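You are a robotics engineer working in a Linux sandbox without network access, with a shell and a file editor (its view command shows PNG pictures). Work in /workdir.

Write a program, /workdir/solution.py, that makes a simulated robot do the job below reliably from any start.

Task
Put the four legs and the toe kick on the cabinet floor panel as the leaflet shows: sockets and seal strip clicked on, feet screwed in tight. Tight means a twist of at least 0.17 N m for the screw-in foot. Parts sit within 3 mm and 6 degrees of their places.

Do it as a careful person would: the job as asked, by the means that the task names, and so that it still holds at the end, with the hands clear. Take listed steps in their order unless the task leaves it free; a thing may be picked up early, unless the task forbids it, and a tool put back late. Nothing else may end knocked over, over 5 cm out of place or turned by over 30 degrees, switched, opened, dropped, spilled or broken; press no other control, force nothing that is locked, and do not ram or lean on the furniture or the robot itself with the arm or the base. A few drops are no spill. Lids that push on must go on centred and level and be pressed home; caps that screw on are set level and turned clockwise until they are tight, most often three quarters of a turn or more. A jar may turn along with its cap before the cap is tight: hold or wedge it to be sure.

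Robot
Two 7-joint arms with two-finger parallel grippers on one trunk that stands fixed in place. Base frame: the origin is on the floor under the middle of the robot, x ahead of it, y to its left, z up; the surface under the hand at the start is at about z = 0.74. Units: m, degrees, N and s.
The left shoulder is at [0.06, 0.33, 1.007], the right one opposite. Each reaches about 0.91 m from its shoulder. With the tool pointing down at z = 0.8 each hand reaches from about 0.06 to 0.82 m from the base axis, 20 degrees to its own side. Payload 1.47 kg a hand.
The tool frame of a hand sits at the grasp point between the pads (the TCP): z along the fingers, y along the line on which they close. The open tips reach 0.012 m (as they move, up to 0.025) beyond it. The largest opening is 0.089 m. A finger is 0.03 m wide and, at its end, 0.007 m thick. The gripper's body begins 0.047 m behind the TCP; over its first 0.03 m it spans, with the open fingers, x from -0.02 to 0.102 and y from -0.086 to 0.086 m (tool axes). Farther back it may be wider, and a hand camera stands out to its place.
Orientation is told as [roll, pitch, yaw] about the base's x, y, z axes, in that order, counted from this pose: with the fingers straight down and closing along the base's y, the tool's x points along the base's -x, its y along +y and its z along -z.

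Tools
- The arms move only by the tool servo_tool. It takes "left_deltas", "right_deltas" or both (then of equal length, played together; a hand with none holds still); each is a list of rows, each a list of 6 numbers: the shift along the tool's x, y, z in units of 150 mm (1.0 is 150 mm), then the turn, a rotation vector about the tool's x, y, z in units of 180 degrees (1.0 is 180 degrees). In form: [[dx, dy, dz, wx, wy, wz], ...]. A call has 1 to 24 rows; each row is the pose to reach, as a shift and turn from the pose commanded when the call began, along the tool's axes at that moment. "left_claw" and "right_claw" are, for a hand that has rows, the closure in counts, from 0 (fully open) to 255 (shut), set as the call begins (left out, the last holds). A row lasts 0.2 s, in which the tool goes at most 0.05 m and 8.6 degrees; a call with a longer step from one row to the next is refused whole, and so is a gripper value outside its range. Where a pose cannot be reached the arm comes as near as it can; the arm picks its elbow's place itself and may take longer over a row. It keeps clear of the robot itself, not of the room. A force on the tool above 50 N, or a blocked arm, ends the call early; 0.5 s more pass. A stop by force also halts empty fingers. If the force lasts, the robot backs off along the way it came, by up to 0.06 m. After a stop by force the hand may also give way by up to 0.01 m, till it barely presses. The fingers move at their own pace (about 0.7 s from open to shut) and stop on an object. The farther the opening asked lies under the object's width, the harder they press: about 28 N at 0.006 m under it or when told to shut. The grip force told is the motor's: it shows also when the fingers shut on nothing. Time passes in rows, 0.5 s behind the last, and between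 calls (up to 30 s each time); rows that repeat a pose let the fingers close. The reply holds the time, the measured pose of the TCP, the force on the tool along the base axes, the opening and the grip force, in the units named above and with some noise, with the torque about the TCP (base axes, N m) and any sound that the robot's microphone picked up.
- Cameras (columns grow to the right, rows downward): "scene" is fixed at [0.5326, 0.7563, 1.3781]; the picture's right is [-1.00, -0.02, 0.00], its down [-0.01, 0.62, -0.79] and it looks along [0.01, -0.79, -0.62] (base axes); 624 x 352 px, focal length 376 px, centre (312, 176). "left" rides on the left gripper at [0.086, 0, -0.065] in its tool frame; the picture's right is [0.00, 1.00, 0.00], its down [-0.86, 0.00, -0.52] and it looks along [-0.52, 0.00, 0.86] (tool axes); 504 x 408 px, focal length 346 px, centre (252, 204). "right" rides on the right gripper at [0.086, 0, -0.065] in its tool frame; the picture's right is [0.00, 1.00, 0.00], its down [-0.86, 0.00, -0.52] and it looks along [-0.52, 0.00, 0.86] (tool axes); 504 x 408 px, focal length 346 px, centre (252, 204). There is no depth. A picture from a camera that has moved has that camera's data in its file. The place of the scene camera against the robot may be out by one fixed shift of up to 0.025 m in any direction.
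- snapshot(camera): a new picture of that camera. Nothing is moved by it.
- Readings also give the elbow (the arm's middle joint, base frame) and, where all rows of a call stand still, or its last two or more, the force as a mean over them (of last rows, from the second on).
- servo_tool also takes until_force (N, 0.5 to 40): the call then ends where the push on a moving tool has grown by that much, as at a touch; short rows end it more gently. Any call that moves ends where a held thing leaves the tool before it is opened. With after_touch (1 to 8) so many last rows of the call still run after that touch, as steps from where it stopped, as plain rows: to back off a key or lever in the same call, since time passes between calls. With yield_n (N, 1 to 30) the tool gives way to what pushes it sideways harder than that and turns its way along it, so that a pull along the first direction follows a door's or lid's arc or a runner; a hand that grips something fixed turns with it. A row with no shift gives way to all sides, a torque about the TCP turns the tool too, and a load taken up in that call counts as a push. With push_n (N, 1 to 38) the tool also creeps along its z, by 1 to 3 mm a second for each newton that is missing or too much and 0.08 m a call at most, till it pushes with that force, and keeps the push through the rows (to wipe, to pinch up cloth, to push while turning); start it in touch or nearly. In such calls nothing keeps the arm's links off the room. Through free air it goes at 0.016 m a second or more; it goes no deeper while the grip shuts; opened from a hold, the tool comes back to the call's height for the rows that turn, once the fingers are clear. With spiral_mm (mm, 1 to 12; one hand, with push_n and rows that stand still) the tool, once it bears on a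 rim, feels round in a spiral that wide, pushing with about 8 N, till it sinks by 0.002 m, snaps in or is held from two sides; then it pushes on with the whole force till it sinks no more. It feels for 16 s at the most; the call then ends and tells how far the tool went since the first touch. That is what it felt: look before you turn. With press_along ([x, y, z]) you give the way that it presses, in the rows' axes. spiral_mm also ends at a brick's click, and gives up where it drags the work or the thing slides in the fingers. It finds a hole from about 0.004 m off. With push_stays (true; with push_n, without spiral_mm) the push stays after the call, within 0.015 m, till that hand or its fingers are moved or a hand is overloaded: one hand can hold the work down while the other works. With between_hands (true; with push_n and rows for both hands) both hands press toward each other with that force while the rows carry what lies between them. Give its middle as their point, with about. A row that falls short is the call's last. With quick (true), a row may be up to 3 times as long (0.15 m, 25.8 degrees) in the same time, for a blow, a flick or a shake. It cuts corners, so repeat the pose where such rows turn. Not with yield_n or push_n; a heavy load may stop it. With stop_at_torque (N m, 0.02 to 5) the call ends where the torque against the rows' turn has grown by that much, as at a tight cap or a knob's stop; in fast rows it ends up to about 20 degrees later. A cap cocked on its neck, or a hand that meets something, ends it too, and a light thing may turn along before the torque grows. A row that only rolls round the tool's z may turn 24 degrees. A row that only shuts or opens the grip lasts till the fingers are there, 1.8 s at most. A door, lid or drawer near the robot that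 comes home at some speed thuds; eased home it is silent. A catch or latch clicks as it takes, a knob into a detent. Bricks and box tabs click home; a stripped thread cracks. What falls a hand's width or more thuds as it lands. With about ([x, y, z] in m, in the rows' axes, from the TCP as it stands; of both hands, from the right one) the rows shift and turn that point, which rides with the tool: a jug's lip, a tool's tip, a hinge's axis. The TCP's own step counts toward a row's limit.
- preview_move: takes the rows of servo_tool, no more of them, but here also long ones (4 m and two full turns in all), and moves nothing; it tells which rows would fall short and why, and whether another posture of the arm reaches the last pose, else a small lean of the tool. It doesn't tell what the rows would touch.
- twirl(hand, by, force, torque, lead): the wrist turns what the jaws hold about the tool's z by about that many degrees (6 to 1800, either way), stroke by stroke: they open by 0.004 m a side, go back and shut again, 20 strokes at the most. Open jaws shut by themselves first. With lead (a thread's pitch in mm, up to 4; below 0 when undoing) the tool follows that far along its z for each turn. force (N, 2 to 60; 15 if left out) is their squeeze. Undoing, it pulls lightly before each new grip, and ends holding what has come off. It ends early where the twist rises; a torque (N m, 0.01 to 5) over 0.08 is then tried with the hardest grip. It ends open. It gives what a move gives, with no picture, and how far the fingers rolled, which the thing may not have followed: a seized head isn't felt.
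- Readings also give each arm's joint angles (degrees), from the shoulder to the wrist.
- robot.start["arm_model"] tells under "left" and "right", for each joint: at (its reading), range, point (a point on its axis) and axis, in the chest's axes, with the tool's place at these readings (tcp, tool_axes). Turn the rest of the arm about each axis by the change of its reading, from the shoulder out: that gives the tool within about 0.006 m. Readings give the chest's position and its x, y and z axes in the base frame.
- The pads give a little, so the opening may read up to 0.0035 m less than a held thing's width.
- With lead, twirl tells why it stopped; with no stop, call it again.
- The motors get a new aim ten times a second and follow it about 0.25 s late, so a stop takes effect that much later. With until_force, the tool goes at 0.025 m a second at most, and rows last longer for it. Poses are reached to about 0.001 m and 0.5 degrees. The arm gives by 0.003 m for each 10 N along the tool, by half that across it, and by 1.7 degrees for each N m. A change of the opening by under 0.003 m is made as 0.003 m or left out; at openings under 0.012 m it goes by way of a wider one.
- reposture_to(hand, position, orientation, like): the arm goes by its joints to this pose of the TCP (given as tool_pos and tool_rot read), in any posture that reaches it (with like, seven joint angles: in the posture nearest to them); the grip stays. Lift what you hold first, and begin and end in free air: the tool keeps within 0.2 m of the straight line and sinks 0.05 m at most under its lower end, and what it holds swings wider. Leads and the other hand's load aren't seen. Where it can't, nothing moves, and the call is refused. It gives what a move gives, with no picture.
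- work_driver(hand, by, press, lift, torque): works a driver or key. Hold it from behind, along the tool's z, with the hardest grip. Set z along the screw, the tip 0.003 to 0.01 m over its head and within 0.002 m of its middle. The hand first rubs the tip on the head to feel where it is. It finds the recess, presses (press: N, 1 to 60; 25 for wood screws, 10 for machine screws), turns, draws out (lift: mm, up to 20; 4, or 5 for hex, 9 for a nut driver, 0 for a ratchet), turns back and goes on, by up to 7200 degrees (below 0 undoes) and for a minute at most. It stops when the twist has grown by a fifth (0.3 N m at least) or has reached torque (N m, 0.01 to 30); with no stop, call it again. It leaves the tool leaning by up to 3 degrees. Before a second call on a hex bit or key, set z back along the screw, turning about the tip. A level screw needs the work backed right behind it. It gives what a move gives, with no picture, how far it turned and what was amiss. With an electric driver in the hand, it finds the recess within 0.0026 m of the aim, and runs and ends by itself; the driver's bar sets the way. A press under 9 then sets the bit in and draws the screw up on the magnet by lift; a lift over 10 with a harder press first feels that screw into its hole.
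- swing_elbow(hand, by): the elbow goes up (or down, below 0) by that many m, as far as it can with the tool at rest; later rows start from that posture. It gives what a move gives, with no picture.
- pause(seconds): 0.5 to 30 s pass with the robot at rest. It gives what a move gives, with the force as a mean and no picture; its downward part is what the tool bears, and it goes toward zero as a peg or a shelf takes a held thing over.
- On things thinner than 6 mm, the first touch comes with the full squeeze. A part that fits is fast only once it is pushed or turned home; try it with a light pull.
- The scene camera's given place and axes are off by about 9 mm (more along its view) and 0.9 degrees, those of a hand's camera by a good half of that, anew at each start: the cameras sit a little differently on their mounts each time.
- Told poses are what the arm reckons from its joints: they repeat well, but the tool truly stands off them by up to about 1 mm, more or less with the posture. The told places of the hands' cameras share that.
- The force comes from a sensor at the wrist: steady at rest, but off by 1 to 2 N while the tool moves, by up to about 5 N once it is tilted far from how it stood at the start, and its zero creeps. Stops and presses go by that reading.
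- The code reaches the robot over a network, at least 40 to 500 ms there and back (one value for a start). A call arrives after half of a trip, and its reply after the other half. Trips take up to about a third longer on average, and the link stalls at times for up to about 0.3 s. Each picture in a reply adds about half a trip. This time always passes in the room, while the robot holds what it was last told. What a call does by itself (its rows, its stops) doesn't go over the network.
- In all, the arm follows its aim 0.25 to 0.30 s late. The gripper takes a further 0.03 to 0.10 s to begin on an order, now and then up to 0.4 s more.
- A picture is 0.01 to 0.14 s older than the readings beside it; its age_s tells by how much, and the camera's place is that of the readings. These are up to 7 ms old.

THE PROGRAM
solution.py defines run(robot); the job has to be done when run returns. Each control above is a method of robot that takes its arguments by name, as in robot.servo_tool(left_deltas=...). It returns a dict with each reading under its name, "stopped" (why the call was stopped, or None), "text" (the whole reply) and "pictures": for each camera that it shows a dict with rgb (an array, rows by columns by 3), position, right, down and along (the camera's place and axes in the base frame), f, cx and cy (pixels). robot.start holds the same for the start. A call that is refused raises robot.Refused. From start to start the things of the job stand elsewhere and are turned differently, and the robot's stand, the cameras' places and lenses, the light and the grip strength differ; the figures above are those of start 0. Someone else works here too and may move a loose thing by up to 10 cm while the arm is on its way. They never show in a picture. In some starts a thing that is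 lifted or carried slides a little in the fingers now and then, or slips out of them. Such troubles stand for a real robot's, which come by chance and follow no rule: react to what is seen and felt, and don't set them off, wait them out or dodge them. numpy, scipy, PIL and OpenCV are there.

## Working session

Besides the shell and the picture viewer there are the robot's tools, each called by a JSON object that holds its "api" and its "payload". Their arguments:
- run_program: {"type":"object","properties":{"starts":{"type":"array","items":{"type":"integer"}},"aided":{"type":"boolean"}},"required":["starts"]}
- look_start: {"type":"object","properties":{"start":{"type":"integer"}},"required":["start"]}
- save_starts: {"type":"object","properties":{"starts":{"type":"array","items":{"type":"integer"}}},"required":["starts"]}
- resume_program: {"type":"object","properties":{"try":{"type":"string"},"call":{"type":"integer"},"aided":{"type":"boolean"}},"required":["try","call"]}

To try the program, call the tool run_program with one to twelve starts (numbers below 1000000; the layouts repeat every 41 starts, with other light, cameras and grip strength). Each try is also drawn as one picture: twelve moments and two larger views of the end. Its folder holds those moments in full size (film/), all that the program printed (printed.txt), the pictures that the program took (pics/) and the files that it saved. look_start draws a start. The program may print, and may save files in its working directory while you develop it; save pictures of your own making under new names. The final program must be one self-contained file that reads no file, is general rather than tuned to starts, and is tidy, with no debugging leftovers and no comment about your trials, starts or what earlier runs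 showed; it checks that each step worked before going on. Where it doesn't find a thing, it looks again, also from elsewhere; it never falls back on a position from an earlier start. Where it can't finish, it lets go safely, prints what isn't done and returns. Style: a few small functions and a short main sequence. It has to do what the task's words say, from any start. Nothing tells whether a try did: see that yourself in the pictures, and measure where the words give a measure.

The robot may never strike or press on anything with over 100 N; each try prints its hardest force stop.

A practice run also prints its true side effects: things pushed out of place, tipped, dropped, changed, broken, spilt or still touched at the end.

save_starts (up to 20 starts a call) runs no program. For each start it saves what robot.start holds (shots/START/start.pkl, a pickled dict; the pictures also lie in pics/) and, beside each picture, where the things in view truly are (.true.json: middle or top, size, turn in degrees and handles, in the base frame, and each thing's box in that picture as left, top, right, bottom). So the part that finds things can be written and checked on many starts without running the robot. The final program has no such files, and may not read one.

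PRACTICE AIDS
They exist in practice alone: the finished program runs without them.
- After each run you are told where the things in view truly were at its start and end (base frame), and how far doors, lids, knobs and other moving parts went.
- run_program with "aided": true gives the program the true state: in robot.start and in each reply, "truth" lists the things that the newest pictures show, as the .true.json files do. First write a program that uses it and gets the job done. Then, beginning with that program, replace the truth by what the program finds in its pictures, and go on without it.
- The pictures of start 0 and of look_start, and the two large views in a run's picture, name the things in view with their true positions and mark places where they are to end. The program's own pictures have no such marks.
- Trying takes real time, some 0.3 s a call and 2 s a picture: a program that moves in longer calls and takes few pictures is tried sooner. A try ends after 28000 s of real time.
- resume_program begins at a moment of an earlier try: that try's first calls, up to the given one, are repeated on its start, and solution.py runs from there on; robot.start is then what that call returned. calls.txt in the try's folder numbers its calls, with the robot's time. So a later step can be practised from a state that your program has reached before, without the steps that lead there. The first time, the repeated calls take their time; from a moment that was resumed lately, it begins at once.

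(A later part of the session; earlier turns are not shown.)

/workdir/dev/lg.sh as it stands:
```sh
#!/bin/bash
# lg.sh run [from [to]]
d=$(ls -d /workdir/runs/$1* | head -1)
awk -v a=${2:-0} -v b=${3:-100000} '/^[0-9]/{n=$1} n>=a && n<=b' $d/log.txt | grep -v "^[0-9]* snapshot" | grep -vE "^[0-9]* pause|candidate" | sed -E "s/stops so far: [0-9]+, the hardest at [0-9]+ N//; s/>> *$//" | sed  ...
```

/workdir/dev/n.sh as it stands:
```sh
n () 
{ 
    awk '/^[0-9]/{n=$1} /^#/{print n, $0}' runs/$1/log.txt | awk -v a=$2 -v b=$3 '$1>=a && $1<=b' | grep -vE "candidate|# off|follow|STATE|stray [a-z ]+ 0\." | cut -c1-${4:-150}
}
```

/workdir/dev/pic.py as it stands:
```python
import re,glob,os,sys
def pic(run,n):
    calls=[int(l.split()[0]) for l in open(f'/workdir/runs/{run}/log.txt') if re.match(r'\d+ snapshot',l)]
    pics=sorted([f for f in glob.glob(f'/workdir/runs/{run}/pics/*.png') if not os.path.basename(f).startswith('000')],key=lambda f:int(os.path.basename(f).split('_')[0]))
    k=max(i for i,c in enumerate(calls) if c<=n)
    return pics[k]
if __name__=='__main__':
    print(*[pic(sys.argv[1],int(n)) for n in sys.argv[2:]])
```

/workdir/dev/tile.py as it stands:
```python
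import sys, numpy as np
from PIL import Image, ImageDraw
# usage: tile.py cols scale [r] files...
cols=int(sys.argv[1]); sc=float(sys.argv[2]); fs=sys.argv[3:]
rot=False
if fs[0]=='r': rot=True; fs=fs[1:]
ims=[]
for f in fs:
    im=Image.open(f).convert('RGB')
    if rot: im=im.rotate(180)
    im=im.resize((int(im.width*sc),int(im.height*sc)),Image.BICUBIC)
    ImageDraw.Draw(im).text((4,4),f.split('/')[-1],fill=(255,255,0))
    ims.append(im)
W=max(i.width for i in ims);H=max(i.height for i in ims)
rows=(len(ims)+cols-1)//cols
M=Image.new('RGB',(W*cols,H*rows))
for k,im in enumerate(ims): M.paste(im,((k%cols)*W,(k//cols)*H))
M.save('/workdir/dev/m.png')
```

{"api": "run_program", "payload": {"starts": [24,25,26,27,28,29,43,45,49,54,57,63]}}

```text
start 24: the program ran to its end; ended at 1407 s after 728 calls; force stops 0; side effects: none; picture: runs/025_start24/film.png
truly, at the start (base frame, m): cabinet floor panel middle [0.555, 0.048, 0.749], turned -90.0 degrees; leg tube middle [0.457, -0.195, 0.782], turned -88.0 degrees; leg tube middle [0.535, -0.192, 0.782], turned -88.0 degrees; leg tube middle [0.613, -0.189, 0.782], turned -88.0 degrees; leg tube middle [0.691, -0.186, 0.782], turned -88.0 degrees; toe kick clip middle [0.681, 0.369, 0.768], turned -88.0 degrees; toe kick clip middle [0.683, 0.279, 0.768], turned -88.0 degrees; toe kick middle [0.59, 0.444, 0.796], turned -178.0 degrees; leg socket middle [0.48, 0.364, 0.766], turned -88.0 degrees; screw-in foot middle [0.46, -0.275, 0.768], turned -88.0 degrees; leg socket middle [0.483, 0.274, 0.766], turned -88.0 degrees; screw-in foot middle [0.538, -0.272, 0.768], turned -88.0 degrees; leg socket middle [0.572, 0.367, 0.766], turned -88.0 degrees; screw-in foot middle [0.616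, -0.269, 0.768], turned -88.0 degrees; leg socket middle [0.575, 0.277, 0.766], turned -88.0 degrees; screw-in foot middle [0.694, -0.266, 0.768], turned -88.0 degrees
truly, at the end (base frame, m): cabinet floor panel middle [0.555, 0.048, 0.749], turned -90.0 degrees; leg tube middle [0.655, -0.058, 0.8], turned -91.0 degrees; leg tube middle [0.656, 0.152, 0.8], turned -1.0 degrees; leg tube middle [0.501, 0.153, 0.8], turned 90.0 degrees; leg tube middle [0.5, -0.057, 0.8], turned 89.0 degrees; toe kick clip middle [0.495, -0.057, 0.79], turned -90.0 degrees; toe kick clip middle [0.495, 0.153, 0.79], turned -90.0 degrees; toe kick middle [0.463, 0.047, 0.806], turned -90.0 degrees; leg socket middle [0.5, -0.057, 0.764], turned -90.0 degrees; screw-in foot middle [0.656, 0.152, 0.836], turned 175.0 degrees; leg socket middle [0.655, -0.058, 0.765], turned -90.0 degrees; screw-in foot middle [0.5, -0.057, 0.836], turned 82.0 degrees; leg socket middle [0.656, 0.152, 0.764], turned 90.0 degrees; screw-in foot middle [0.501, 0.153, 0.836], turned 173.0 degrees; leg socket middle [0.501, 0.153, 0.765], turned -90.0 degrees; screw-in foot middle [0.655, -0.058, 0.836], turned 172.0 degrees
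All parts are in their places.

start 25: the program ran to its end; ended at 1447 s after 816 calls; force stops 0; side effects: none; picture: runs/025_start25/film.png
truly, at the start (base frame, m): cabinet floor panel middle [0.506, -0.022, 0.749], turned -90.0 degrees; leg tube middle [0.406, -0.245, 0.782], turned -90.0 degrees; leg tube middle [0.484, -0.245, 0.782], turned -90.0 degrees; leg tube middle [0.562, -0.246, 0.782], turned -90.0 degrees; leg tube middle [0.64, -0.246, 0.782], turned -90.0 degrees; toe kick clip middle [0.618, 0.334, 0.768], turned -88.0 degrees; toe kick clip middle [0.622, 0.245, 0.768], turned -88.0 degrees; toe kick middle [0.526, 0.408, 0.796], turned -178.0 degrees; leg socket middle [0.417, 0.326, 0.766], turned -88.0 degrees; screw-in foot middle [0.406, -0.325, 0.768], turned -90.0 degrees; leg socket middle [0.421, 0.236, 0.766], turned -88.0 degrees; screw-in foot middle [0.484, -0.325, 0.768], turned -90.0 degrees; leg socket middle [0.509, 0.33, 0.766], turned -88.0 degrees; screw-in foot middle [0.562, -0.326, 0.768], turned -90.0 degrees; leg socket middle [0.513, 0.24, 0.766], turned -88.0 degrees; screw-in foot middle [0.64, -0.326, 0.768], turned -90.0 degrees
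truly, at the end (base frame, m): cabinet floor panel middle [0.508, -0.021, 0.749], turned -90.0 degrees; leg tube middle [0.609, -0.126, 0.8], turned -90.0 degrees; leg tube middle [0.453, 0.084, 0.8], turned 90.0 degrees; leg tube middle [0.454, -0.126, 0.8], turned 90.0 degrees; toe kick clip middle [0.447, 0.083, 0.79], turned -89.0 degrees; toe kick clip middle [0.448, -0.127, 0.79], turned -89.0 degrees; toe kick middle [0.415, -0.023, 0.806], turned -89.0 degrees; screw-in foot middle [0.454, -0.126, 0.836], turned 83.0 degrees; leg socket middle [0.609, -0.126, 0.765], turned 90.0 degrees; leg socket middle [0.454, -0.126, 0.765], turned -90.0 degrees; screw-in foot middle [0.453, 0.084, 0.836], turned 174.0 degrees; leg socket middle [0.453, 0.084, 0.764], turned -90.0 degrees; screw-in foot middle [0.609, -0.126, 0.836], turned 85.0 degrees; seal strip middle [0.411, -0.023, 0.853], turned 91.0 degrees; leg board middle [0.523, -0.323, 0.758], turned -90.0 degrees; socket board middle [0.53, 0.321, 0.75], turned -88.0 degrees
Trying again: the fingers met something on the way down to the clip.
All parts are in their places.

start 26: the program ran to its end; ended at 1590 s after 838 calls; force stops 0; side effects: none; picture: runs/025_start26/film.png
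truly, at the start (base frame, m): cabinet floor panel middle [0.579, 0.011, 0.749], turned -83.0 degrees; leg tube middle [0.458, -0.227, 0.782], turned -90.0 degrees; leg tube middle [0.536, -0.227, 0.782], turned -90.0 degrees; leg tube middle [0.614, -0.227, 0.782], turned -90.0 degrees; leg tube middle [0.692, -0.227, 0.782], turned -90.0 degrees; toe kick clip middle [0.671, 0.345, 0.768], turned -95.0 degrees; toe kick clip middle [0.664, 0.255, 0.768], turned -95.0 degrees; toe kick middle [0.589, 0.429, 0.796], turned 175.0 degrees; leg socket middle [0.471, 0.361, 0.766], turned -95.0 degrees; screw-in foot middle [0.458, -0.307, 0.768], turned -90.0 degrees; leg socket middle [0.463, 0.271, 0.766], turned -95.0 degrees; screw-in foot middle [0.536, -0.307, 0.768], turned -90.0 degrees; leg socket middle [0.562, 0.353, 0.766], turned -95.0 degrees; screw-in foot middle [0.614, -0.307, 0.768], turned -90.0 degrees; leg socket middle [0.555, 0.264, 0.766], turned -95.0 degrees; screw-in foot middle [0.692, -0.307, 0.768], turned -90.0 degrees
truly, at the end (base frame, m): cabinet floor panel middle [0.58, 0.012, 0.749], turned -83.0 degrees; leg tube middle [0.692, -0.081, 0.8], turned -84.0 degrees; leg tube middle [0.667, 0.128, 0.8], turned 6.0 degrees; leg tube middle [0.513, 0.11, 0.8], turned 96.0 degrees; leg tube middle [0.538, -0.099, 0.8], turned 96.0 degrees; toe kick clip middle [0.507, 0.109, 0.79], turned -81.0 degrees; toe kick clip middle [0.532, -0.1, 0.79], turned -80.0 degrees; toe kick middle [0.487, -0.001, 0.806], turned -83.0 degrees; leg socket middle [0.538, -0.099, 0.765], turned -83.0 degrees; screw-in foot middle [0.667, 0.128, 0.836], turned 179.0 degrees; leg socket middle [0.692, -0.081, 0.765], turned -83.0 degrees; screw-in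 foot middle [0.513, 0.11, 0.836], turned -179.0 degrees; leg socket middle [0.667, 0.128, 0.765], turned 97.0 degrees; screw-in foot middle [0.538, -0.099, 0.836], turned 2.0 degrees; leg socket middle [0.513, 0.11, 0.765], turned -83.0 degrees; screw-in foot middle [0.692, -0.081, 0.837], turned 92.0 degrees
Trying again: the clip does not sit right in its place.
All parts are in their places.

start 27: the program ran to its end; ended at 1529 s after 793 calls; force stops 0; side effects: none; picture: runs/025_start27/film.png
truly, at the start (base frame, m): cabinet floor panel middle [0.581, -0.115, 0.749], turned -88.0 degrees; leg tube middle [0.465, -0.336, 0.782], turned -92.0 degrees; leg tube middle [0.543, -0.339, 0.782], turned -92.0 degrees; leg tube middle [0.621, -0.342, 0.782], turned -92.0 degrees; leg tube middle [0.699, -0.345, 0.782], turned -92.0 degrees; toe kick clip middle [0.653, 0.225, 0.768], turned -90.0 degrees; toe kick clip middle [0.652, 0.135, 0.768], turned -90.0 degrees; toe kick middle [0.564, 0.302, 0.796], turned 180.0 degrees; leg socket middle [0.452, 0.225, 0.766], turned -90.0 degrees; screw-in foot middle [0.462, -0.416, 0.768], turned -92.0 degrees; leg socket middle [0.451, 0.135, 0.766], turned -90.0 degrees; screw-in foot middle [0.54, -0.419, 0.768], turned -92.0 degrees; leg socket middle [0.544, 0.225, 0.766], turned -90.0 degrees; screw-in foot middle [0.618, -0.422, 0.768], turned -92.0 degrees; leg socket middle [0.543, 0.135, 0.766], turned -90.0 degrees; screw-in foot middle [0.696, -0.425, 0.768], turned -92.0 degrees
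truly, at the end (base frame, m): cabinet floor panel middle [0.582, -0.115, 0.749], turned -88.0 degrees; leg tube middle [0.531, -0.222, 0.8], turned 91.0 degrees; leg tube middle [0.679, -0.007, 0.8], turned 1.0 degrees; leg tube middle [0.524, -0.011, 0.8], turned 91.0 degrees; leg tube middle [0.686, -0.217, 0.8], turned -89.0 degrees; toe kick clip middle [0.518, -0.012, 0.79], turned -87.0 degrees; toe kick clip middle [0.525, -0.222, 0.79], turned -88.0 degrees; toe kick middle [0.49, -0.118, 0.806], turned -88.0 degrees; leg socket middle [0.685, -0.217, 0.765], turned -88.0 degrees; screw-in foot middle [0.686, -0.217, 0.837], turned 88.0 degrees; leg socket middle [0.679, -0.007, 0.764], turned -88.0 degrees; screw-in foot middle [0.531, -0.222, 0.836], turned -4.0 degrees; leg socket middle [0.524, -0.011, 0.765], turned 92.0 degrees; screw-in foot middle [0.524, -0.011, 0.836], turned 178.0 degrees; leg socket middle [0.531, -0.222, 0.764], turned 92.0 degrees; screw-in foot middle [0.679, -0.007, 0.836], turned 176.0 degrees
Trying again: the fingers shut to 0.050 m on the clip.
All parts are in their places.

start 28: the program ran to its end; ended at 1523 s after 809 calls; force stops 0; side effects: none; picture: runs/025_start28/film.png
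truly, at the start (base frame, m): cabinet floor panel middle [0.608, 0.056, 0.749], turned -92.0 degrees; leg tube middle [0.508, -0.177, 0.782], turned -90.0 degrees; leg tube middle [0.586, -0.177, 0.782], turned -90.0 degrees; leg tube middle [0.664, -0.177, 0.782], turned -90.0 degrees; leg tube middle [0.742, -0.177, 0.782], turned -90.0 degrees; toe kick clip middle [0.718, 0.38, 0.768], turned -85.0 degrees; toe kick clip middle [0.725, 0.291, 0.768], turned -85.0 degrees; toe kick middle [0.623, 0.45, 0.796], turned -175.0 degrees; leg socket middle [0.518, 0.364, 0.766], turned -85.0 degrees; screw-in foot middle [0.508, -0.257, 0.768], turned -90.0 degrees; leg socket middle [0.525, 0.275, 0.766], turned -85.0 degrees; screw-in foot middle [0.586, -0.257, 0.768], turned -90.0 degrees; leg socket middle [0.609, 0.372, 0.766], turned -85.0 degrees; screw-in foot middle [0.664, -0.257, 0.768], turned -90.0 degrees; leg socket middle [0.617, 0.282, 0.766], turned -85.0 degrees; screw-in foot middle [0.742, -0.257, 0.768], turned -90.0 degrees
truly, at the end (base frame, m): cabinet floor panel middle [0.608, 0.056, 0.749], turned -92.0 degrees; leg tube middle [0.705, -0.052, 0.8], turned 177.0 degrees; leg tube middle [0.711, 0.158, 0.8], turned -3.0 degrees; leg tube middle [0.557, 0.163, 0.8], turned -92.0 degrees; leg tube middle [0.55, -0.047, 0.8], turned 178.0 degrees; toe kick clip middle [0.551, 0.163, 0.79], turned -91.0 degrees; toe kick clip middle [0.544, -0.047, 0.79], turned -91.0 degrees; toe kick middle [0.515, 0.06, 0.806], turned -92.0 degrees; leg socket middle [0.556, 0.163, 0.764], turned 88.0 degrees; screw-in foot middle [0.711, 0.158, 0.836], turned 173.0 degrees; leg socket middle [0.705, -0.052, 0.764], turned -92.0 degrees; screw-in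 foot middle [0.55, -0.047, 0.836], turned -9.0 degrees; leg socket middle [0.55, -0.047, 0.764], turned -92.0 degrees; screw-in foot middle [0.557, 0.163, 0.836], turned 173.0 degrees; leg socket middle [0.711, 0.158, 0.764], turned -92.0 degrees; screw-in foot middle [0.705, -0.052, 0.836], turned 171.0 degrees
Trying again: the fingers shut to 0.000 m on the clip.
All parts are in their places.

start 29: the program ran to its end; ended at 1612 s after 830 calls; force stops 0; side effects: none; picture: runs/025_start29/film.png
truly, at the start (base frame, m): cabinet floor panel middle [0.613, 0.12, 0.749], turned -87.0 degrees; leg tube middle [0.516, -0.116, 0.782], turned -93.0 degrees; leg tube middle [0.594, -0.119, 0.782], turned -93.0 degrees; leg tube middle [0.672, -0.122, 0.782], turned -93.0 degrees; leg tube middle [0.75, -0.126, 0.782], turned -93.0 degrees; toe kick clip middle [0.706, 0.436, 0.768], turned -87.0 degrees; toe kick clip middle [0.71, 0.346, 0.768], turned -87.0 degrees; toe kick middle [0.614, 0.509, 0.796], turned -177.0 degrees; leg socket middle [0.505, 0.427, 0.766], turned -87.0 degrees; screw-in foot middle [0.512, -0.195, 0.768], turned -93.0 degrees; leg socket middle [0.509, 0.337, 0.766], turned -87.0 degrees; screw-in foot middle [0.59, -0.199, 0.768], turned -93.0 degrees; leg socket middle [0.597, 0.431, 0.766], turned -87.0 degrees; screw-in foot middle [0.668, -0.202, 0.768], turned -93.0 degrees; leg socket middle [0.601, 0.341, 0.766], turned -87.0 degrees; screw-in foot middle [0.746, -0.206, 0.768], turned -93.0 degrees
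truly, at the end (base frame, m): cabinet floor panel middle [0.613, 0.121, 0.749], turned -87.0 degrees; leg tube middle [0.718, 0.021, 0.8], turned 2.0 degrees; leg tube middle [0.553, 0.223, 0.8], turned 3.0 degrees; leg tube middle [0.708, 0.231, 0.8], turned 2.0 degrees; leg tube middle [0.563, 0.013, 0.8], turned -178.0 degrees; toe kick clip middle [0.558, 0.013, 0.79], turned -88.0 degrees; toe kick clip middle [0.548, 0.223, 0.79], turned -87.0 degrees; toe kick middle [0.52, 0.117, 0.806], turned -87.0 degrees; leg socket middle [0.708, 0.231, 0.765], turned 93.0 degrees; screw-in foot middle [0.718, 0.021, 0.836], turned 88.0 degrees; leg socket middle [0.718, 0.021, 0.764], turned -87.0 degrees; screw-in foot middle [0.553, 0.223, 0.836], turned -96.0 degrees; leg socket middle [0.563, 0.013, 0.765], turned -87.0 degrees; screw-in foot middle [0.708, 0.231, 0.836], turned 174.0 degrees; leg socket middle [0.553, 0.223, 0.764], turned -87.0 degrees; screw-in foot middle [0.563, 0.013, 0.836], turned -5.0 degrees
Trying again: the fingers shut to 0.000 m on the tube.
All parts are in their places.

start 43: the program ran to its end; ended at 1410 s after 787 calls; force stops 0; side effects: none; picture: runs/025_start43/film.png
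truly, at the start (base frame, m): cabinet floor panel middle [0.54, 0.065, 0.749], turned -89.0 degrees; leg tube middle [0.408, -0.177, 0.782], turned -90.0 degrees; leg tube middle [0.486, -0.177, 0.782], turned -90.0 degrees; leg tube middle [0.564, -0.177, 0.782], turned -90.0 degrees; leg tube middle [0.642, -0.177, 0.782], turned -90.0 degrees; toe kick clip middle [0.607, 0.387, 0.768], turned -97.0 degrees; toe kick clip middle [0.596, 0.298, 0.768], turned -97.0 degrees; toe kick middle [0.528, 0.474, 0.796], turned 173.0 degrees; leg socket middle [0.407, 0.411, 0.766], turned -97.0 degrees; screw-in foot middle [0.408, -0.257, 0.768], turned -90.0 degrees; leg socket middle [0.396, 0.321, 0.766], turned -97.0 degrees; screw-in foot middle [0.486, -0.257, 0.768], turned -90.0 degrees; leg socket middle [0.499, 0.4, 0.766], turned -97.0 degrees; screw-in foot middle [0.564, -0.257, 0.768], turned -90.0 degrees; leg socket middle [0.488, 0.311, 0.766], turned -97.0 degrees; screw-in foot middle [0.642, -0.257, 0.768], turned -90.0 degrees
truly, at the end (base frame, m): cabinet floor panel middle [0.54, 0.066, 0.749], turned -89.0 degrees; leg tube middle [0.483, 0.17, 0.8], turned 90.0 degrees; leg tube middle [0.486, -0.04, 0.8], turned 90.0 degrees; toe kick clip middle [0.477, 0.17, 0.79], turned -91.0 degrees; toe kick clip middle [0.48, -0.04, 0.79], turned -93.0 degrees; toe kick middle [0.446, 0.066, 0.806], turned -89.0 degrees; leg socket middle [0.486, -0.04, 0.764], turned -89.0 degrees; screw-in foot middle [0.486, -0.04, 0.836], turned -7.0 degrees; screw-in foot middle [0.483, 0.17, 0.836], turned 175.0 degrees; leg socket middle [0.483, 0.17, 0.765], turned -89.0 degrees; seal strip middle [0.441, 0.066, 0.853], turned 91.0 degrees; socket board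 middle [0.517, 0.388, 0.75], turned -97.0 degrees; leg board middle [0.525, -0.254, 0.758], turned -90.0 degrees
Trying again: the clip slipped out of the fingers.
All parts are in their places.

start 45: the program ran to its end; ended at 1608 s after 778 calls; force stops 0; side effects: none; picture: runs/025_start45/film.png
truly, at the start (base frame, m): cabinet floor panel middle [0.511, -0.059, 0.749], turned -91.0 degrees; leg tube middle [0.408, -0.277, 0.782], turned -90.0 degrees; leg tube middle [0.486, -0.277, 0.782], turned -90.0 degrees; leg tube middle [0.564, -0.277, 0.782], turned -90.0 degrees; leg tube middle [0.642, -0.277, 0.782], turned -90.0 degrees; toe kick clip middle [0.619, 0.309, 0.768], turned -84.0 degrees; toe kick clip middle [0.629, 0.219, 0.768], turned -84.0 degrees; toe kick middle [0.522, 0.376, 0.796], turned -174.0 degrees; leg socket middle [0.42, 0.286, 0.766], turned -84.0 degrees; screw-in foot middle [0.408, -0.357, 0.768], turned -90.0 degrees; leg socket middle [0.43, 0.197, 0.766], turned -84.0 degrees; screw-in foot middle [0.486, -0.357, 0.768], turned -90.0 degrees; leg socket middle [0.511, 0.297, 0.766], turned -84.0 degrees; screw-in foot middle [0.564, -0.357, 0.768], turned -90.0 degrees; leg socket middle [0.521, 0.207, 0.766], turned -84.0 degrees; screw-in foot middle [0.642, -0.357, 0.768], turned -90.0 degrees
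truly, at the end (base frame, m): cabinet floor panel middle [0.512, -0.06, 0.749], turned -91.0 degrees; leg tube middle [0.456, -0.164, 0.8], turned -91.0 degrees; leg tube middle [0.611, -0.166, 0.8], turned 178.0 degrees; leg tube middle [0.458, 0.046, 0.8], turned 88.0 degrees; leg tube middle [0.613, 0.045, 0.8], turned -92.0 degrees; toe kick clip middle [0.45, -0.164, 0.79], turned -90.0 degrees; toe kick clip middle [0.452, 0.046, 0.79], turned -90.0 degrees; toe kick middle [0.419, -0.059, 0.806], turned -90.0 degrees; leg socket middle [0.613, 0.045, 0.765], turned 89.0 degrees; screw-in foot middle [0.458, 0.046, 0.836], turned 173.0 degrees; leg socket middle [0.611, -0.166, 0.765], turned 89.0 degrees; screw-in foot middle [0.611, -0.166, 0.836], turned 172.0 degrees; leg socket middle [0.456, -0.164, 0.764], turned -91.0 degrees; screw-in foot middle [0.613, 0.045, 0.837], turned 171.0 degrees; leg socket middle [0.458, 0.046, 0.764], turned -91.0 degrees; screw-in foot middle [0.456, -0.164, 0.836], turned 84.0 degrees
Trying again: the fingers shut to 0.000 m on the clip.
All parts are in their places.

start 49: the program ran to its end; ended at 1756 s after 806 calls; force stops 0; side effects: none; picture: runs/025_start49/film.png
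truly, at the start (base frame, m): cabinet floor panel middle [0.615, 0.002, 0.749], turned -94.0 degrees; leg tube middle [0.508, -0.227, 0.782], turned -90.0 degrees; leg tube middle [0.586, -0.227, 0.782], turned -90.0 degrees; leg tube middle [0.664, -0.227, 0.782], turned -90.0 degrees; leg tube middle [0.742, -0.227, 0.782], turned -90.0 degrees; toe kick clip middle [0.706, 0.337, 0.768], turned -85.0 degrees; toe kick clip middle [0.714, 0.248, 0.768], turned -85.0 degrees; toe kick middle [0.611, 0.406, 0.796], turned -175.0 degrees; leg socket middle [0.506, 0.32, 0.766], turned -85.0 degrees; screw-in foot middle [0.508, -0.307, 0.768], turned -90.0 degrees; leg socket middle [0.514, 0.23, 0.766], turned -85.0 degrees; screw-in foot middle [0.586, -0.307, 0.768], turned -90.0 degrees; leg socket middle [0.598, 0.328, 0.766], turned -85.0 degrees; screw-in foot middle [0.664, -0.307, 0.768], turned -90.0 degrees; leg socket middle [0.606, 0.238, 0.766], turned -85.0 degrees; screw-in foot middle [0.742, -0.307, 0.768], turned -90.0 degrees
truly, at the end (base frame, m): cabinet floor panel middle [0.615, 0.001, 0.749], turned -95.0 degrees; leg tube middle [0.723, 0.097, 0.8], turned -6.0 degrees; leg tube middle [0.707, -0.112, 0.8], turned -96.0 degrees; leg tube middle [0.569, 0.11, 0.8], turned 84.0 degrees; leg tube middle [0.553, -0.1, 0.8], turned 85.0 degrees; toe kick clip middle [0.563, 0.11, 0.791], turned -94.0 degrees; toe kick clip middle [0.547, -0.099, 0.79], turned -94.0 degrees; toe kick middle [0.523, 0.007, 0.806], turned -94.0 degrees; leg socket middle [0.569, 0.11, 0.765], turned 85.0 degrees; screw-in foot middle [0.723, 0.097, 0.836], turned 165.0 degrees; leg socket middle [0.707, -0.112, 0.764], turned -95.0 degrees; screw-in foot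 middle [0.553, -0.1, 0.836], turned 52.0 degrees; leg socket middle [0.552, -0.1, 0.764], turned -95.0 degrees; screw-in foot middle [0.569, 0.109, 0.837], turned -100.0 degrees; leg socket middle [0.723, 0.098, 0.764], turned -95.0 degrees; screw-in foot middle [0.707, -0.112, 0.836], turned 80.0 degrees
Trying again: the socket slipped out of the fingers.
All parts are in their places.

start 54: the program ran to its end; ended at 1512 s after 771 calls; force stops 0; side effects: none; picture: runs/025_start54/film.png
truly, at the start (base frame, m): cabinet floor panel middle [0.612, 0.117, 0.749], turned -97.0 degrees; leg tube middle [0.508, -0.127, 0.782], turned -90.0 degrees; leg tube middle [0.586, -0.127, 0.782], turned -90.0 degrees; leg tube middle [0.664, -0.127, 0.782], turned -90.0 degrees; leg tube middle [0.742, -0.127, 0.782], turned -90.0 degrees; toe kick clip middle [0.702, 0.435, 0.768], turned -92.0 degrees; toe kick clip middle [0.699, 0.345, 0.768], turned -92.0 degrees; toe kick middle [0.615, 0.515, 0.796], turned 178.0 degrees; leg socket middle [0.501, 0.442, 0.766], turned -92.0 degrees; screw-in foot middle [0.508, -0.207, 0.768], turned -90.0 degrees; leg socket middle [0.498, 0.352, 0.766], turned -92.0 degrees; screw-in foot middle [0.586, -0.207, 0.768], turned -90.0 degrees; leg socket middle [0.593, 0.438, 0.766], turned -92.0 degrees; screw-in foot middle [0.664, -0.207, 0.768], turned -90.0 degrees; leg socket middle [0.59, 0.349, 0.766], turned -92.0 degrees; screw-in foot middle [0.742, -0.207, 0.768], turned -90.0 degrees
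truly, at the end (base frame, m): cabinet floor panel middle [0.612, 0.117, 0.749], turned -97.0 degrees; leg tube middle [0.699, 0.001, 0.8], turned -8.0 degrees; leg tube middle [0.57, 0.228, 0.8], turned 82.0 degrees; leg tube middle [0.724, 0.209, 0.8], turned -8.0 degrees; leg tube middle [0.545, 0.019, 0.8], turned 172.0 degrees; toe kick clip middle [0.564, 0.229, 0.79], turned -100.0 degrees; toe kick clip middle [0.539, 0.02, 0.79], turned -102.0 degrees; toe kick middle [0.519, 0.13, 0.806], turned -97.0 degrees; leg socket middle [0.545, 0.019, 0.765], turned -97.0 degrees; screw-in foot middle [0.699, 0.001, 0.836], turned 79.0 degrees; leg socket middle [0.699, 0.001, 0.764], turned -97.0 degrees; screw-in foot middle [0.57, 0.228, 0.836], turned -106.0 degrees; leg socket middle [0.57, 0.228, 0.764], turned 83.0 degrees; screw-in foot middle [0.724, 0.209, 0.836], turned 166.0 degrees; leg socket middle [0.724, 0.209, 0.764], turned -97.0 degrees; screw-in foot middle [0.545, 0.019, 0.836], turned 79.0 degrees
All parts are in their places.

start 57: the program ran to its end; ended at 1593 s after 814 calls; force stops 0; side effects: none; picture: runs/025_start57/film.png
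truly, at the start (base frame, m): cabinet floor panel middle [0.561, 0.112, 0.749], turned 0.0 degrees; leg tube middle [0.457, -0.133, 0.782], turned -90.0 degrees; leg tube middle [0.535, -0.133, 0.782], turned -90.0 degrees; leg tube middle [0.613, -0.133, 0.782], turned -90.0 degrees; leg tube middle [0.691, -0.132, 0.782], turned -90.0 degrees; toe kick clip middle [0.666, 0.426, 0.768], turned -92.0 degrees; toe kick clip middle [0.663, 0.336, 0.768], turned -92.0 degrees; toe kick middle [0.58, 0.506, 0.796], turned 178.0 degrees; leg socket middle [0.466, 0.433, 0.766], turned -92.0 degrees; screw-in foot middle [0.457, -0.213, 0.768], turned -90.0 degrees; leg socket middle [0.463, 0.343, 0.766], turned -92.0 degrees; screw-in foot middle [0.535, -0.213, 0.768], turned -90.0 degrees; leg socket middle [0.558, 0.429, 0.766], turned -92.0 degrees; screw-in foot middle [0.613, -0.213, 0.768], turned -90.0 degrees; leg socket middle [0.554, 0.339, 0.766], turned -92.0 degrees; screw-in foot middle [0.691, -0.212, 0.768], turned -90.0 degrees
truly, at the end (base frame, m): cabinet floor panel middle [0.562, 0.112, 0.749], turned 0.0 degrees; leg tube middle [0.457, 0.212, 0.8], turned 89.0 degrees; leg tube middle [0.456, 0.057, 0.8], turned -90.0 degrees; leg tube middle [0.666, 0.057, 0.8], turned -90.0 degrees; leg tube middle [0.667, 0.212, 0.8], turned -1.0 degrees; toe kick clip middle [0.666, 0.05, 0.79], turned 0.0 degrees; toe kick clip middle [0.457, 0.052, 0.79], turned 0.0 degrees; toe kick middle [0.562, 0.018, 0.806], turned -1.0 degrees; leg socket middle [0.667, 0.212, 0.764], turned 0.0 degrees; screw-in foot middle [0.666, 0.057, 0.836], turned 173.0 degrees; leg socket middle [0.457, 0.212, 0.765], turned 0.0 degrees; screw-in foot middle [0.667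, 0.212, 0.836], turned 172.0 degrees; leg socket middle [0.667, 0.057, 0.764], turned 0.0 degrees; screw-in foot middle [0.456, 0.057, 0.836], turned -95.0 degrees; leg socket middle [0.457, 0.057, 0.765], turned 180.0 degrees; screw-in foot middle [0.457, 0.212, 0.836], turned 22.0 degrees
Trying again: the foot slipped out of the fingers.
All parts are in their places.

start 63: the program ran to its end; ended at 3629 s after 2049 calls; force stops 0; side effects: none; picture: runs/025_start63/film.png
truly, at the start (base frame, m): cabinet floor panel middle [0.604, 0.096, 0.749], turned 178.0 degrees; leg tube middle [0.508, -0.127, 0.782], turned -90.0 degrees; leg tube middle [0.586, -0.127, 0.782], turned -90.0 degrees; leg tube middle [0.664, -0.127, 0.782], turned -90.0 degrees; leg tube middle [0.742, -0.127, 0.782], turned -90.0 degrees; toe kick clip middle [0.697, 0.423, 0.768], turned -91.0 degrees; toe kick clip middle [0.696, 0.333, 0.768], turned -91.0 degrees; toe kick middle [0.609, 0.501, 0.796], turned 179.0 degrees; leg socket middle [0.496, 0.426, 0.766], turned -91.0 degrees; screw-in foot middle [0.508, -0.207, 0.768], turned -90.0 degrees; leg socket middle [0.495, 0.336, 0.766], turned -91.0 degrees; screw-in foot middle [0.586, -0.207, 0.768], turned -90.0 degrees; leg socket middle [0.588, 0.425, 0.766], turned -91.0 degrees; screw-in foot middle [0.664, -0.207, 0.768], turned -90.0 degrees; leg socket middle [0.587, 0.335, 0.766], turned -91.0 degrees; screw-in foot middle [0.742, -0.207, 0.768], turned -90.0 degrees
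truly, at the end (base frame, m): cabinet floor panel middle [0.539, 0.092, 0.749], turned -179.0 degrees; leg tube middle [0.646, -0.006, 0.8], turned -89.0 degrees; leg tube middle [0.643, 0.149, 0.8], turned 1.0 degrees; leg tube middle [0.436, -0.01, 0.8], turned -89.0 degrees; leg tube middle [0.432, 0.144, 0.8], turned 1.0 degrees; toe kick clip middle [0.433, 0.15, 0.79], turned -179.0 degrees; toe kick clip middle [0.644, 0.155, 0.79], turned 174.0 degrees; toe kick middle [0.542, 0.19, 0.806], turned 179.0 degrees; leg socket middle [0.643, 0.149, 0.765], turned 1.0 degrees; screw-in foot middle [0.646, -0.006, 0.836], turned 90.0 degrees; leg socket middle [0.646, -0.006, 0.764], turned -179.0 degrees; screw-in foot middle [0.643, 0.149, 0.836], turned 178.0 degrees; leg socket middle [0.436, -0.011, 0.764], turned -179.0 degrees; screw-in foot middle [0.436, -0.01, 0.836], turned 86.0 degrees; leg socket middle [0.433, 0.144, 0.765], turned 1.0 degrees; screw-in foot middle [0.432, 0.144, 0.836], turned -7.0 degrees
Trying again: the panel is not where it was.
Trying again: the seal strip does not sit right in its place.
Trying again: the seal strip does not sit right in its place.
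Trying again: the seal strip does not sit right in its place.
Trying again: the seal strip does not sit right in its place.
Trying again: the seal strip does not sit right in its place.
Trying again: the seal strip does not sit right in its place.
Giving up: the seal strip does not sit right in its place.
Not done: 1 x seal strip.
```

```bash
cd /workdir; . dev/n.sh; awk '/^[0-9]/{n=$1} /^#/{print n, $0}' runs/025_start63/log.txt | grep -E "TROUBLE|=====|check|MEND|follow|wide" | head -64 | cut -c1-140
```

```text
56 # follow [('[602.8 96.2 758.6 | 0.0 -0.0 178.2]', np.float32(0.99)), ('[602.8 96.2 758.6 | 0.0 -0.0 178.2]', np.float32(0.99)), ('[604.3 
76 # ===== socket left cost 2.0 [493.7 335.6 783.2 | 0.0 0.0 -90.5] -> [-105.0 100.0 24.0 | 0.0 0.0 0.0] lean 14
108 # check socket [1.2 -0.4 -0.7 | 0.6 2.0 0.1] 0.8
108 # ===== socket left cost 0.3 [586.0 334.2 783.4 | 0.0 0.0 -90.7] -> [105.0 -55.0 24.0 | 0.0 0.0 180.0] lean 0
119 # held-wide 0.52 0.52 [0.0 -0.0 -0.0 | -0.0 0.0 0.0]
119 # held-wide 0.52 0.39 [0.3 0.9 -0.3 | -7.1 -0.1 -0.3]
192 # check socket [-0.5 -0.3 -0.9 | -0.4 -1.0 -0.1] 0.72
192 # ===== socket left cost 0.2 [495.0 426.0 783.4 | 0.0 0.0 -90.9] -> [-105.0 -55.0 24.0 | 0.0 0.0 180.0] lean 0
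203 # held-wide 0.43 0.45 [-0.2 -0.1 -0.3 | 0.0 -0.0 0.3]
203 # held-wide 0.43 0.37 [-1.1 -0.4 0.2 | 3.4 -6.0 -1.0]
224 # check socket [0.1 0.1 -0.4 | -0.0 -0.1 0.0] 0.79
224 # ===== socket left cost 0.2 [587.5 424.5 783.5 | 0.0 0.0 -90.6] -> [105.0 100.0 24.0 | 0.0 0.0 0.0] lean 0
235 # held-wide 0.46 0.48 [0.1 0.1 0.1 | 0.0 -0.0 0.0]
235 # held-wide 0.46 0.34 [0.3 0.7 2.3 | 3.4 -5.9 -2.3]
252 # check socket [0.2 -0.6 -0.2 | 0.1 -0.0 0.3] 0.75
252 # ===== tube left cost 2.1 [506.4 -126.9 819.3 | 0.0 0.0 -179.9] -> [-105.0 100.0 79.0 | 0.0 0.0 0.0] lean 14
281 # check tube [0.6 -0.4 -0.0 | 0.5 0.9 0.4] 0.85
281 # ===== tube left cost 1.1 [584.7 -126.9 819.6 | 0.0 0.0 -179.9] -> [-105.0 -55.0 79.0 | 0.0 0.0 90.0] lean 7
308 # check tube [-0.2 0.0 -0.4 | 0.5 0.2 -0.1] 0.76
308 # ===== tube right cost 0.7 [662.7 -126.6 819.4 | 0.0 0.0 -179.9] -> [105.0 100.0 79.0 | 0.0 0.0 0.0] lean 0
338 # check tube [0.4 -0.0 -0.0 | -0.0 0.2 0.0] 0.88
338 # ===== tube right cost 1.7 [740.9 -126.4 819.2 | 0.0 0.0 -179.9] -> [105.0 -55.0 79.0 | 0.0 0.0 90.0] lean 7
349 # held-wide 0.56 0.56 [0.0 0.0 -0.0 | -0.0 0.0 -0.0]
349 # held-wide 0.56 0.36 [4.9 3.1 6.5 | -4.0 6.1 -0.7]
367 # check tube [0.2 -1.3 0.0 | 0.7 0.1 0.1] 0.86
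367 # ===== clip left cost 1.4 [701.2 332.7 776.2 | -0.0 0.0 -91.2] -> [-105.0 -55.0 40.0 | 0.0 0.0 0.0] lean 0
380 # held-wide 0.6 0.6 [-0.0 0.0 0.0 | 0.0 -0.0 -0.0]
380 # held-wide 0.6 0.38 [7.2 -7.1 -4.9 | 5.2 5.0 0.2]
394 # check clip [0.7 0.1 -0.1 | 0.0 0.0 1.8] 0.75
394 # ===== clip left cost 1.6 [702.6 422.8 775.8 | -0.0 0.0 -90.6] -> [105.0 -55.0 40.0 | 0.0 0.0 0.0] lean 0
405 # held-wide 0.5 0.55 [0.4 0.3 0.6 | -0.0 -0.1 -0.0]
405 # held-wide 0.5 0.41 [1.5 1.6 4.1 | 5.0 -5.0 -0.2]
419 # check clip [-0.2 0.0 0.5 | -0.2 0.6 -1.2] 0.73
419 # ===== foot left cost 2.2 [506.1 -206.7 791.1 | -0.0 -0.0 16.7] -> [-105.0 100.0 117.0 | 0.0 0.0 -150.0] lean 14
430 # held-wide 0.54 0.55 [-0.1 0.1 -0.3 | 0.1 0.0 0.1]
430 # held-wide 0.54 0.39 [0.2 -0.1 -0.9 | 6.0 3.6 0.4]
442 # check foot [-1.9 -0.3 0.6 | -0.0 -0.1 0.2] 0.78
527 # check foot [1.1 0.3 0.1 | -0.0 -0.0 11.5] 0.78
527 # ===== foot left cost 2.7 [584.0 -206.6 790.7 | -0.0 0.0 16.0] -> [-105.0 -55.0 117.0 | 0.0 0.0 -90.0] lean 14
538 # held-wide 0.49 0.49 [0.0 -0.0 0.0 | 0.0 -0.0 -0.0]
538 # held-wide 0.49 0.37 [1.5 -2.3 -2.6 | 12.2 6.9 0.5]
550 # check foot [-0.0 0.1 0.2 | -0.0 -0.0 0.1] 0.76
601 # check foot [0.1 -0.1 -0.4 | 0.0 0.0 10.2] 0.7
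601 # ===== foot right cost 0.7 [662.8 -205.7 791.1 | 0.0 0.0 17.6] -> [105.0 100.0 117.0 | 0.0 0.0 180.0] lean 0
626 # check foot [-0.8 0.6 0.3 | -0.0 0.0 0.1] 0.79
678 # check foot [0.5 0.1 -0.1 | -0.0 0.0 9.0] 0.71
678 # ===== foot right cost 1.1 [741.3 -205.8 791.4 | 0.0 -0.0 12.0] -> [105.0 -55.0 117.0 | 0.0 0.0 60.0] lean 0
703 # check foot [-0.1 -0.6 0.2 | 0.0 -0.0 -0.1] 0.69
755 # check foot [0.6 0.2 -0.2 | 0.0 -0.0 3.4] 0.75
755 # ===== toe kick left cost 0.8 [608.8 505.4 845.1 | -0.0 0.0 179.1] -> [0.0 -97.7 96.0 | 0.0 0.0 0.0] lean 0
783 # check toe kick [1.2 0.2 -0.2 | 0.1 -0.1 0.0] 0.76
783 # ===== seal strip right cost 5.2 [624.1 -289.6 781.3 | 0.0 -0.0 0.1] -> [0.0 -97.7 100.0 | 0.0 0.0 180.0] lean 28
813 # check seal strip [81.3 -0.5 1.2 | 0.8 -1.2 0.3] 0.92
813 # MEND seal strip True [80.3 0.0 1.3 | 0.8 -1.2 0.5]
828 # wide 0.14 0.2
828 # TROUBLE the panel is not where it was
839 # follow [('[598.3 95.9 759.6 | 0.0 -0.0 178.6]', np.float32(0.1)), ('[537.4 94.4 759.3 | 0.0 0.0 -178.8]', np.float32(0.68)), ('[538.3 
869 # ===== seal strip left cost 1.3 [531.5 192.4 859.1 | 0.2 -0.1 -179.0] -> [0.0 -97.7 100.0 | 0.0 0.0 0.0] lean 0
900 # check seal strip [-0.2 -0.5 -0.2 | -0.1 -0.0 0.1] 0.95
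900 # MEND seal strip False [-0.2 -0.5 -0.2 | -0.1 -0.0 0.1]
933 # check seal strip [0.9 -1.2 -0.6 | -0.2 -0.1 -0.3] 0.95
933 # MEND seal strip False [0.9 -1.2 -0.6 | -0.2 -0.1 -0.3]
965 # check seal strip [2.3 -1.7 -0.6 | -0.2 -0.3 0.0] 0.95
965 # MEND seal strip False [2.3 -1.7 -0.6 | -0.2 -0.3 0.0]
```

```bash
cd /workdir; . dev/n.sh; n 025_start63 783 828; W=150 dev/lg.sh 025_start63 796 812 | grep -v "^#"; python3 dev/tile.py 2 1.5 $(python3 dev/pic.py 025_start63 783 813) runs/025_start63/fit_0813*check* runs/025_start63/fit_078[4-9]*loose* | tail -1
```

```text
783 # panel [602.8 95.6 759.2 | -0.0 -0.0 177.9] 0.75
783 # check toe kick [1.2 0.2 -0.2 | 0.1 -0.1 0.0] 0.76
783 # ===== seal strip right cost 5.2 [624.1 -289.6 781.3 | 0.0 -0.0 0.1] -> [0.0 -97.7 100.0 | 0.0 0.0 180.0] lean 28
788 # loose seal strip [-0.3 -0.2 -0.4 | -0.0 0.0 0.1] 0.72
796 # held seal strip moved [0.1 0.5 -0.2 | 0.0 0.0 0.1] 0.94 0.94
796 # panel [602.9 95.7 759.7 | -0.0 -0.0 178.0] 0.76
796 # mate [0.0 0.0 0.0 | 0.0 0.0 -0.0] 0.0
813 # panel [602.4 96.1 758.8 | -0.0 0.0 178.1] 0.74
813 # mate [-0.2 -0.5 -0.0 | 0.0 0.0 0.2] 0.91
813 # check seal strip [81.3 -0.5 1.2 | 0.8 -1.2 0.3] 0.92
813 # MEND seal strip True [80.3 0.0 1.3 | 0.8 -1.2 0.5]
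828 # wide 0.14 0.2
828 # panel [594.9 96.3 759.2 | 0.0 0.0 -179.3] 0.2
828 # TROUBLE the panel is not where it was
797 R=2 t=1369.9 | [0.5982,0.1934,0.9054] [-0.3,28.1,178.0] [-0.4,0.4,0.3] [-0.06,0.01,-0.03] 0.0176
798 until_force=8,R=4 t=1371.3 | [0.5975,0.1935,0.8862] [-0.1,28.1,178.1] [0.1,0.4,0.1] [-0.06,0.06,-0.03] 0.0176
799 R=1 t=1372.1 | [0.5974,0.1934,0.884] [-0.2,28.1,178.1] [-0.2,0.3,-0.1] [-0.04,0.01,-0.04] 0.0176
800 R=1 t=1373.0 | [0.5973,0.1932,0.8816] [0.6,27.9,178.4] [-0.4,0.0,-0.2] [-0.01,0.0,0.0] 0.0176
801 until_force=3.0,R=7 t=1375.0 | [0.5974,0.1932,0.872] [0.2,28.0,178.4] [-0.1,0.3,-0.2] [-0.05,0.0,-0.01] 0.0176
802 R=3 t=1376.2 | [0.5975,0.1938,0.871] [0.1,28.1,178.4] [-1.0,-0.4,3.9] [-0.04,0.06,-0.02] 0.0176
803 R=3 t=1377.3 | [0.597,0.1928,0.8709] [-0.3,28.1,178.2] [0.8,0.8,7.1] [-0.02,0.19,-0.06] 0.0176
804 R=3 t=1378.5 | [0.5968,0.1927,0.8708] [-0.3,28.2,178.2] [0.2,0.6,11.1] [-0.09,0.23,-0.08] 0.0176
805 R=3 t=1379.7 | [0.597,0.1928,0.8706] [-0.4,28.4,178.2] [-0.6,0.0,14.3] [-0.11,0.22,-0.09] 0.0176
806 R=3 t=1380.9 | [0.5969,0.1925,0.8704] [-0.6,28.8,178.1] [0.7,0.0,17.6] [-0.11,0.11,-0.1] 0.0176
807 R=3 t=1382.1 | [0.5965,0.1929,0.8696] [-0.6,29.1,178.1] [-0.1,-0.7,19.7] [-0.14,-0.02,-0.06] 0.0176 >> heard: snap
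808 R=4 t=1383.5 | [0.5965,0.1927,0.8697] [-0.7,29.1,178.0] [0.1,0.5,1.0] [-0.06,0.0,0.0] 0.0176
809 R_claw=152,R=1 t=1384.5 | [0.5965,0.1926,0.8696] [-0.7,29.1,178.0] [0.1,0.4,0.5] [-0.06,0.05,-0.02] 0.0361
810 R=3 t=1385.7 | [0.5961,0.1927,0.8944] [-0.7,29.1,178.0] [-0.2,0.3,0.1] [-0.05,0.0,-0.03] 0.0361
811 R_claw=0,R=15 t=1389.5 | [0.5662,0.1622,1.033] [0.0,14.8,-91.5] [-0.4,1.4,0.6] [-0.25,-0.05,-0.03] 0.0889
```

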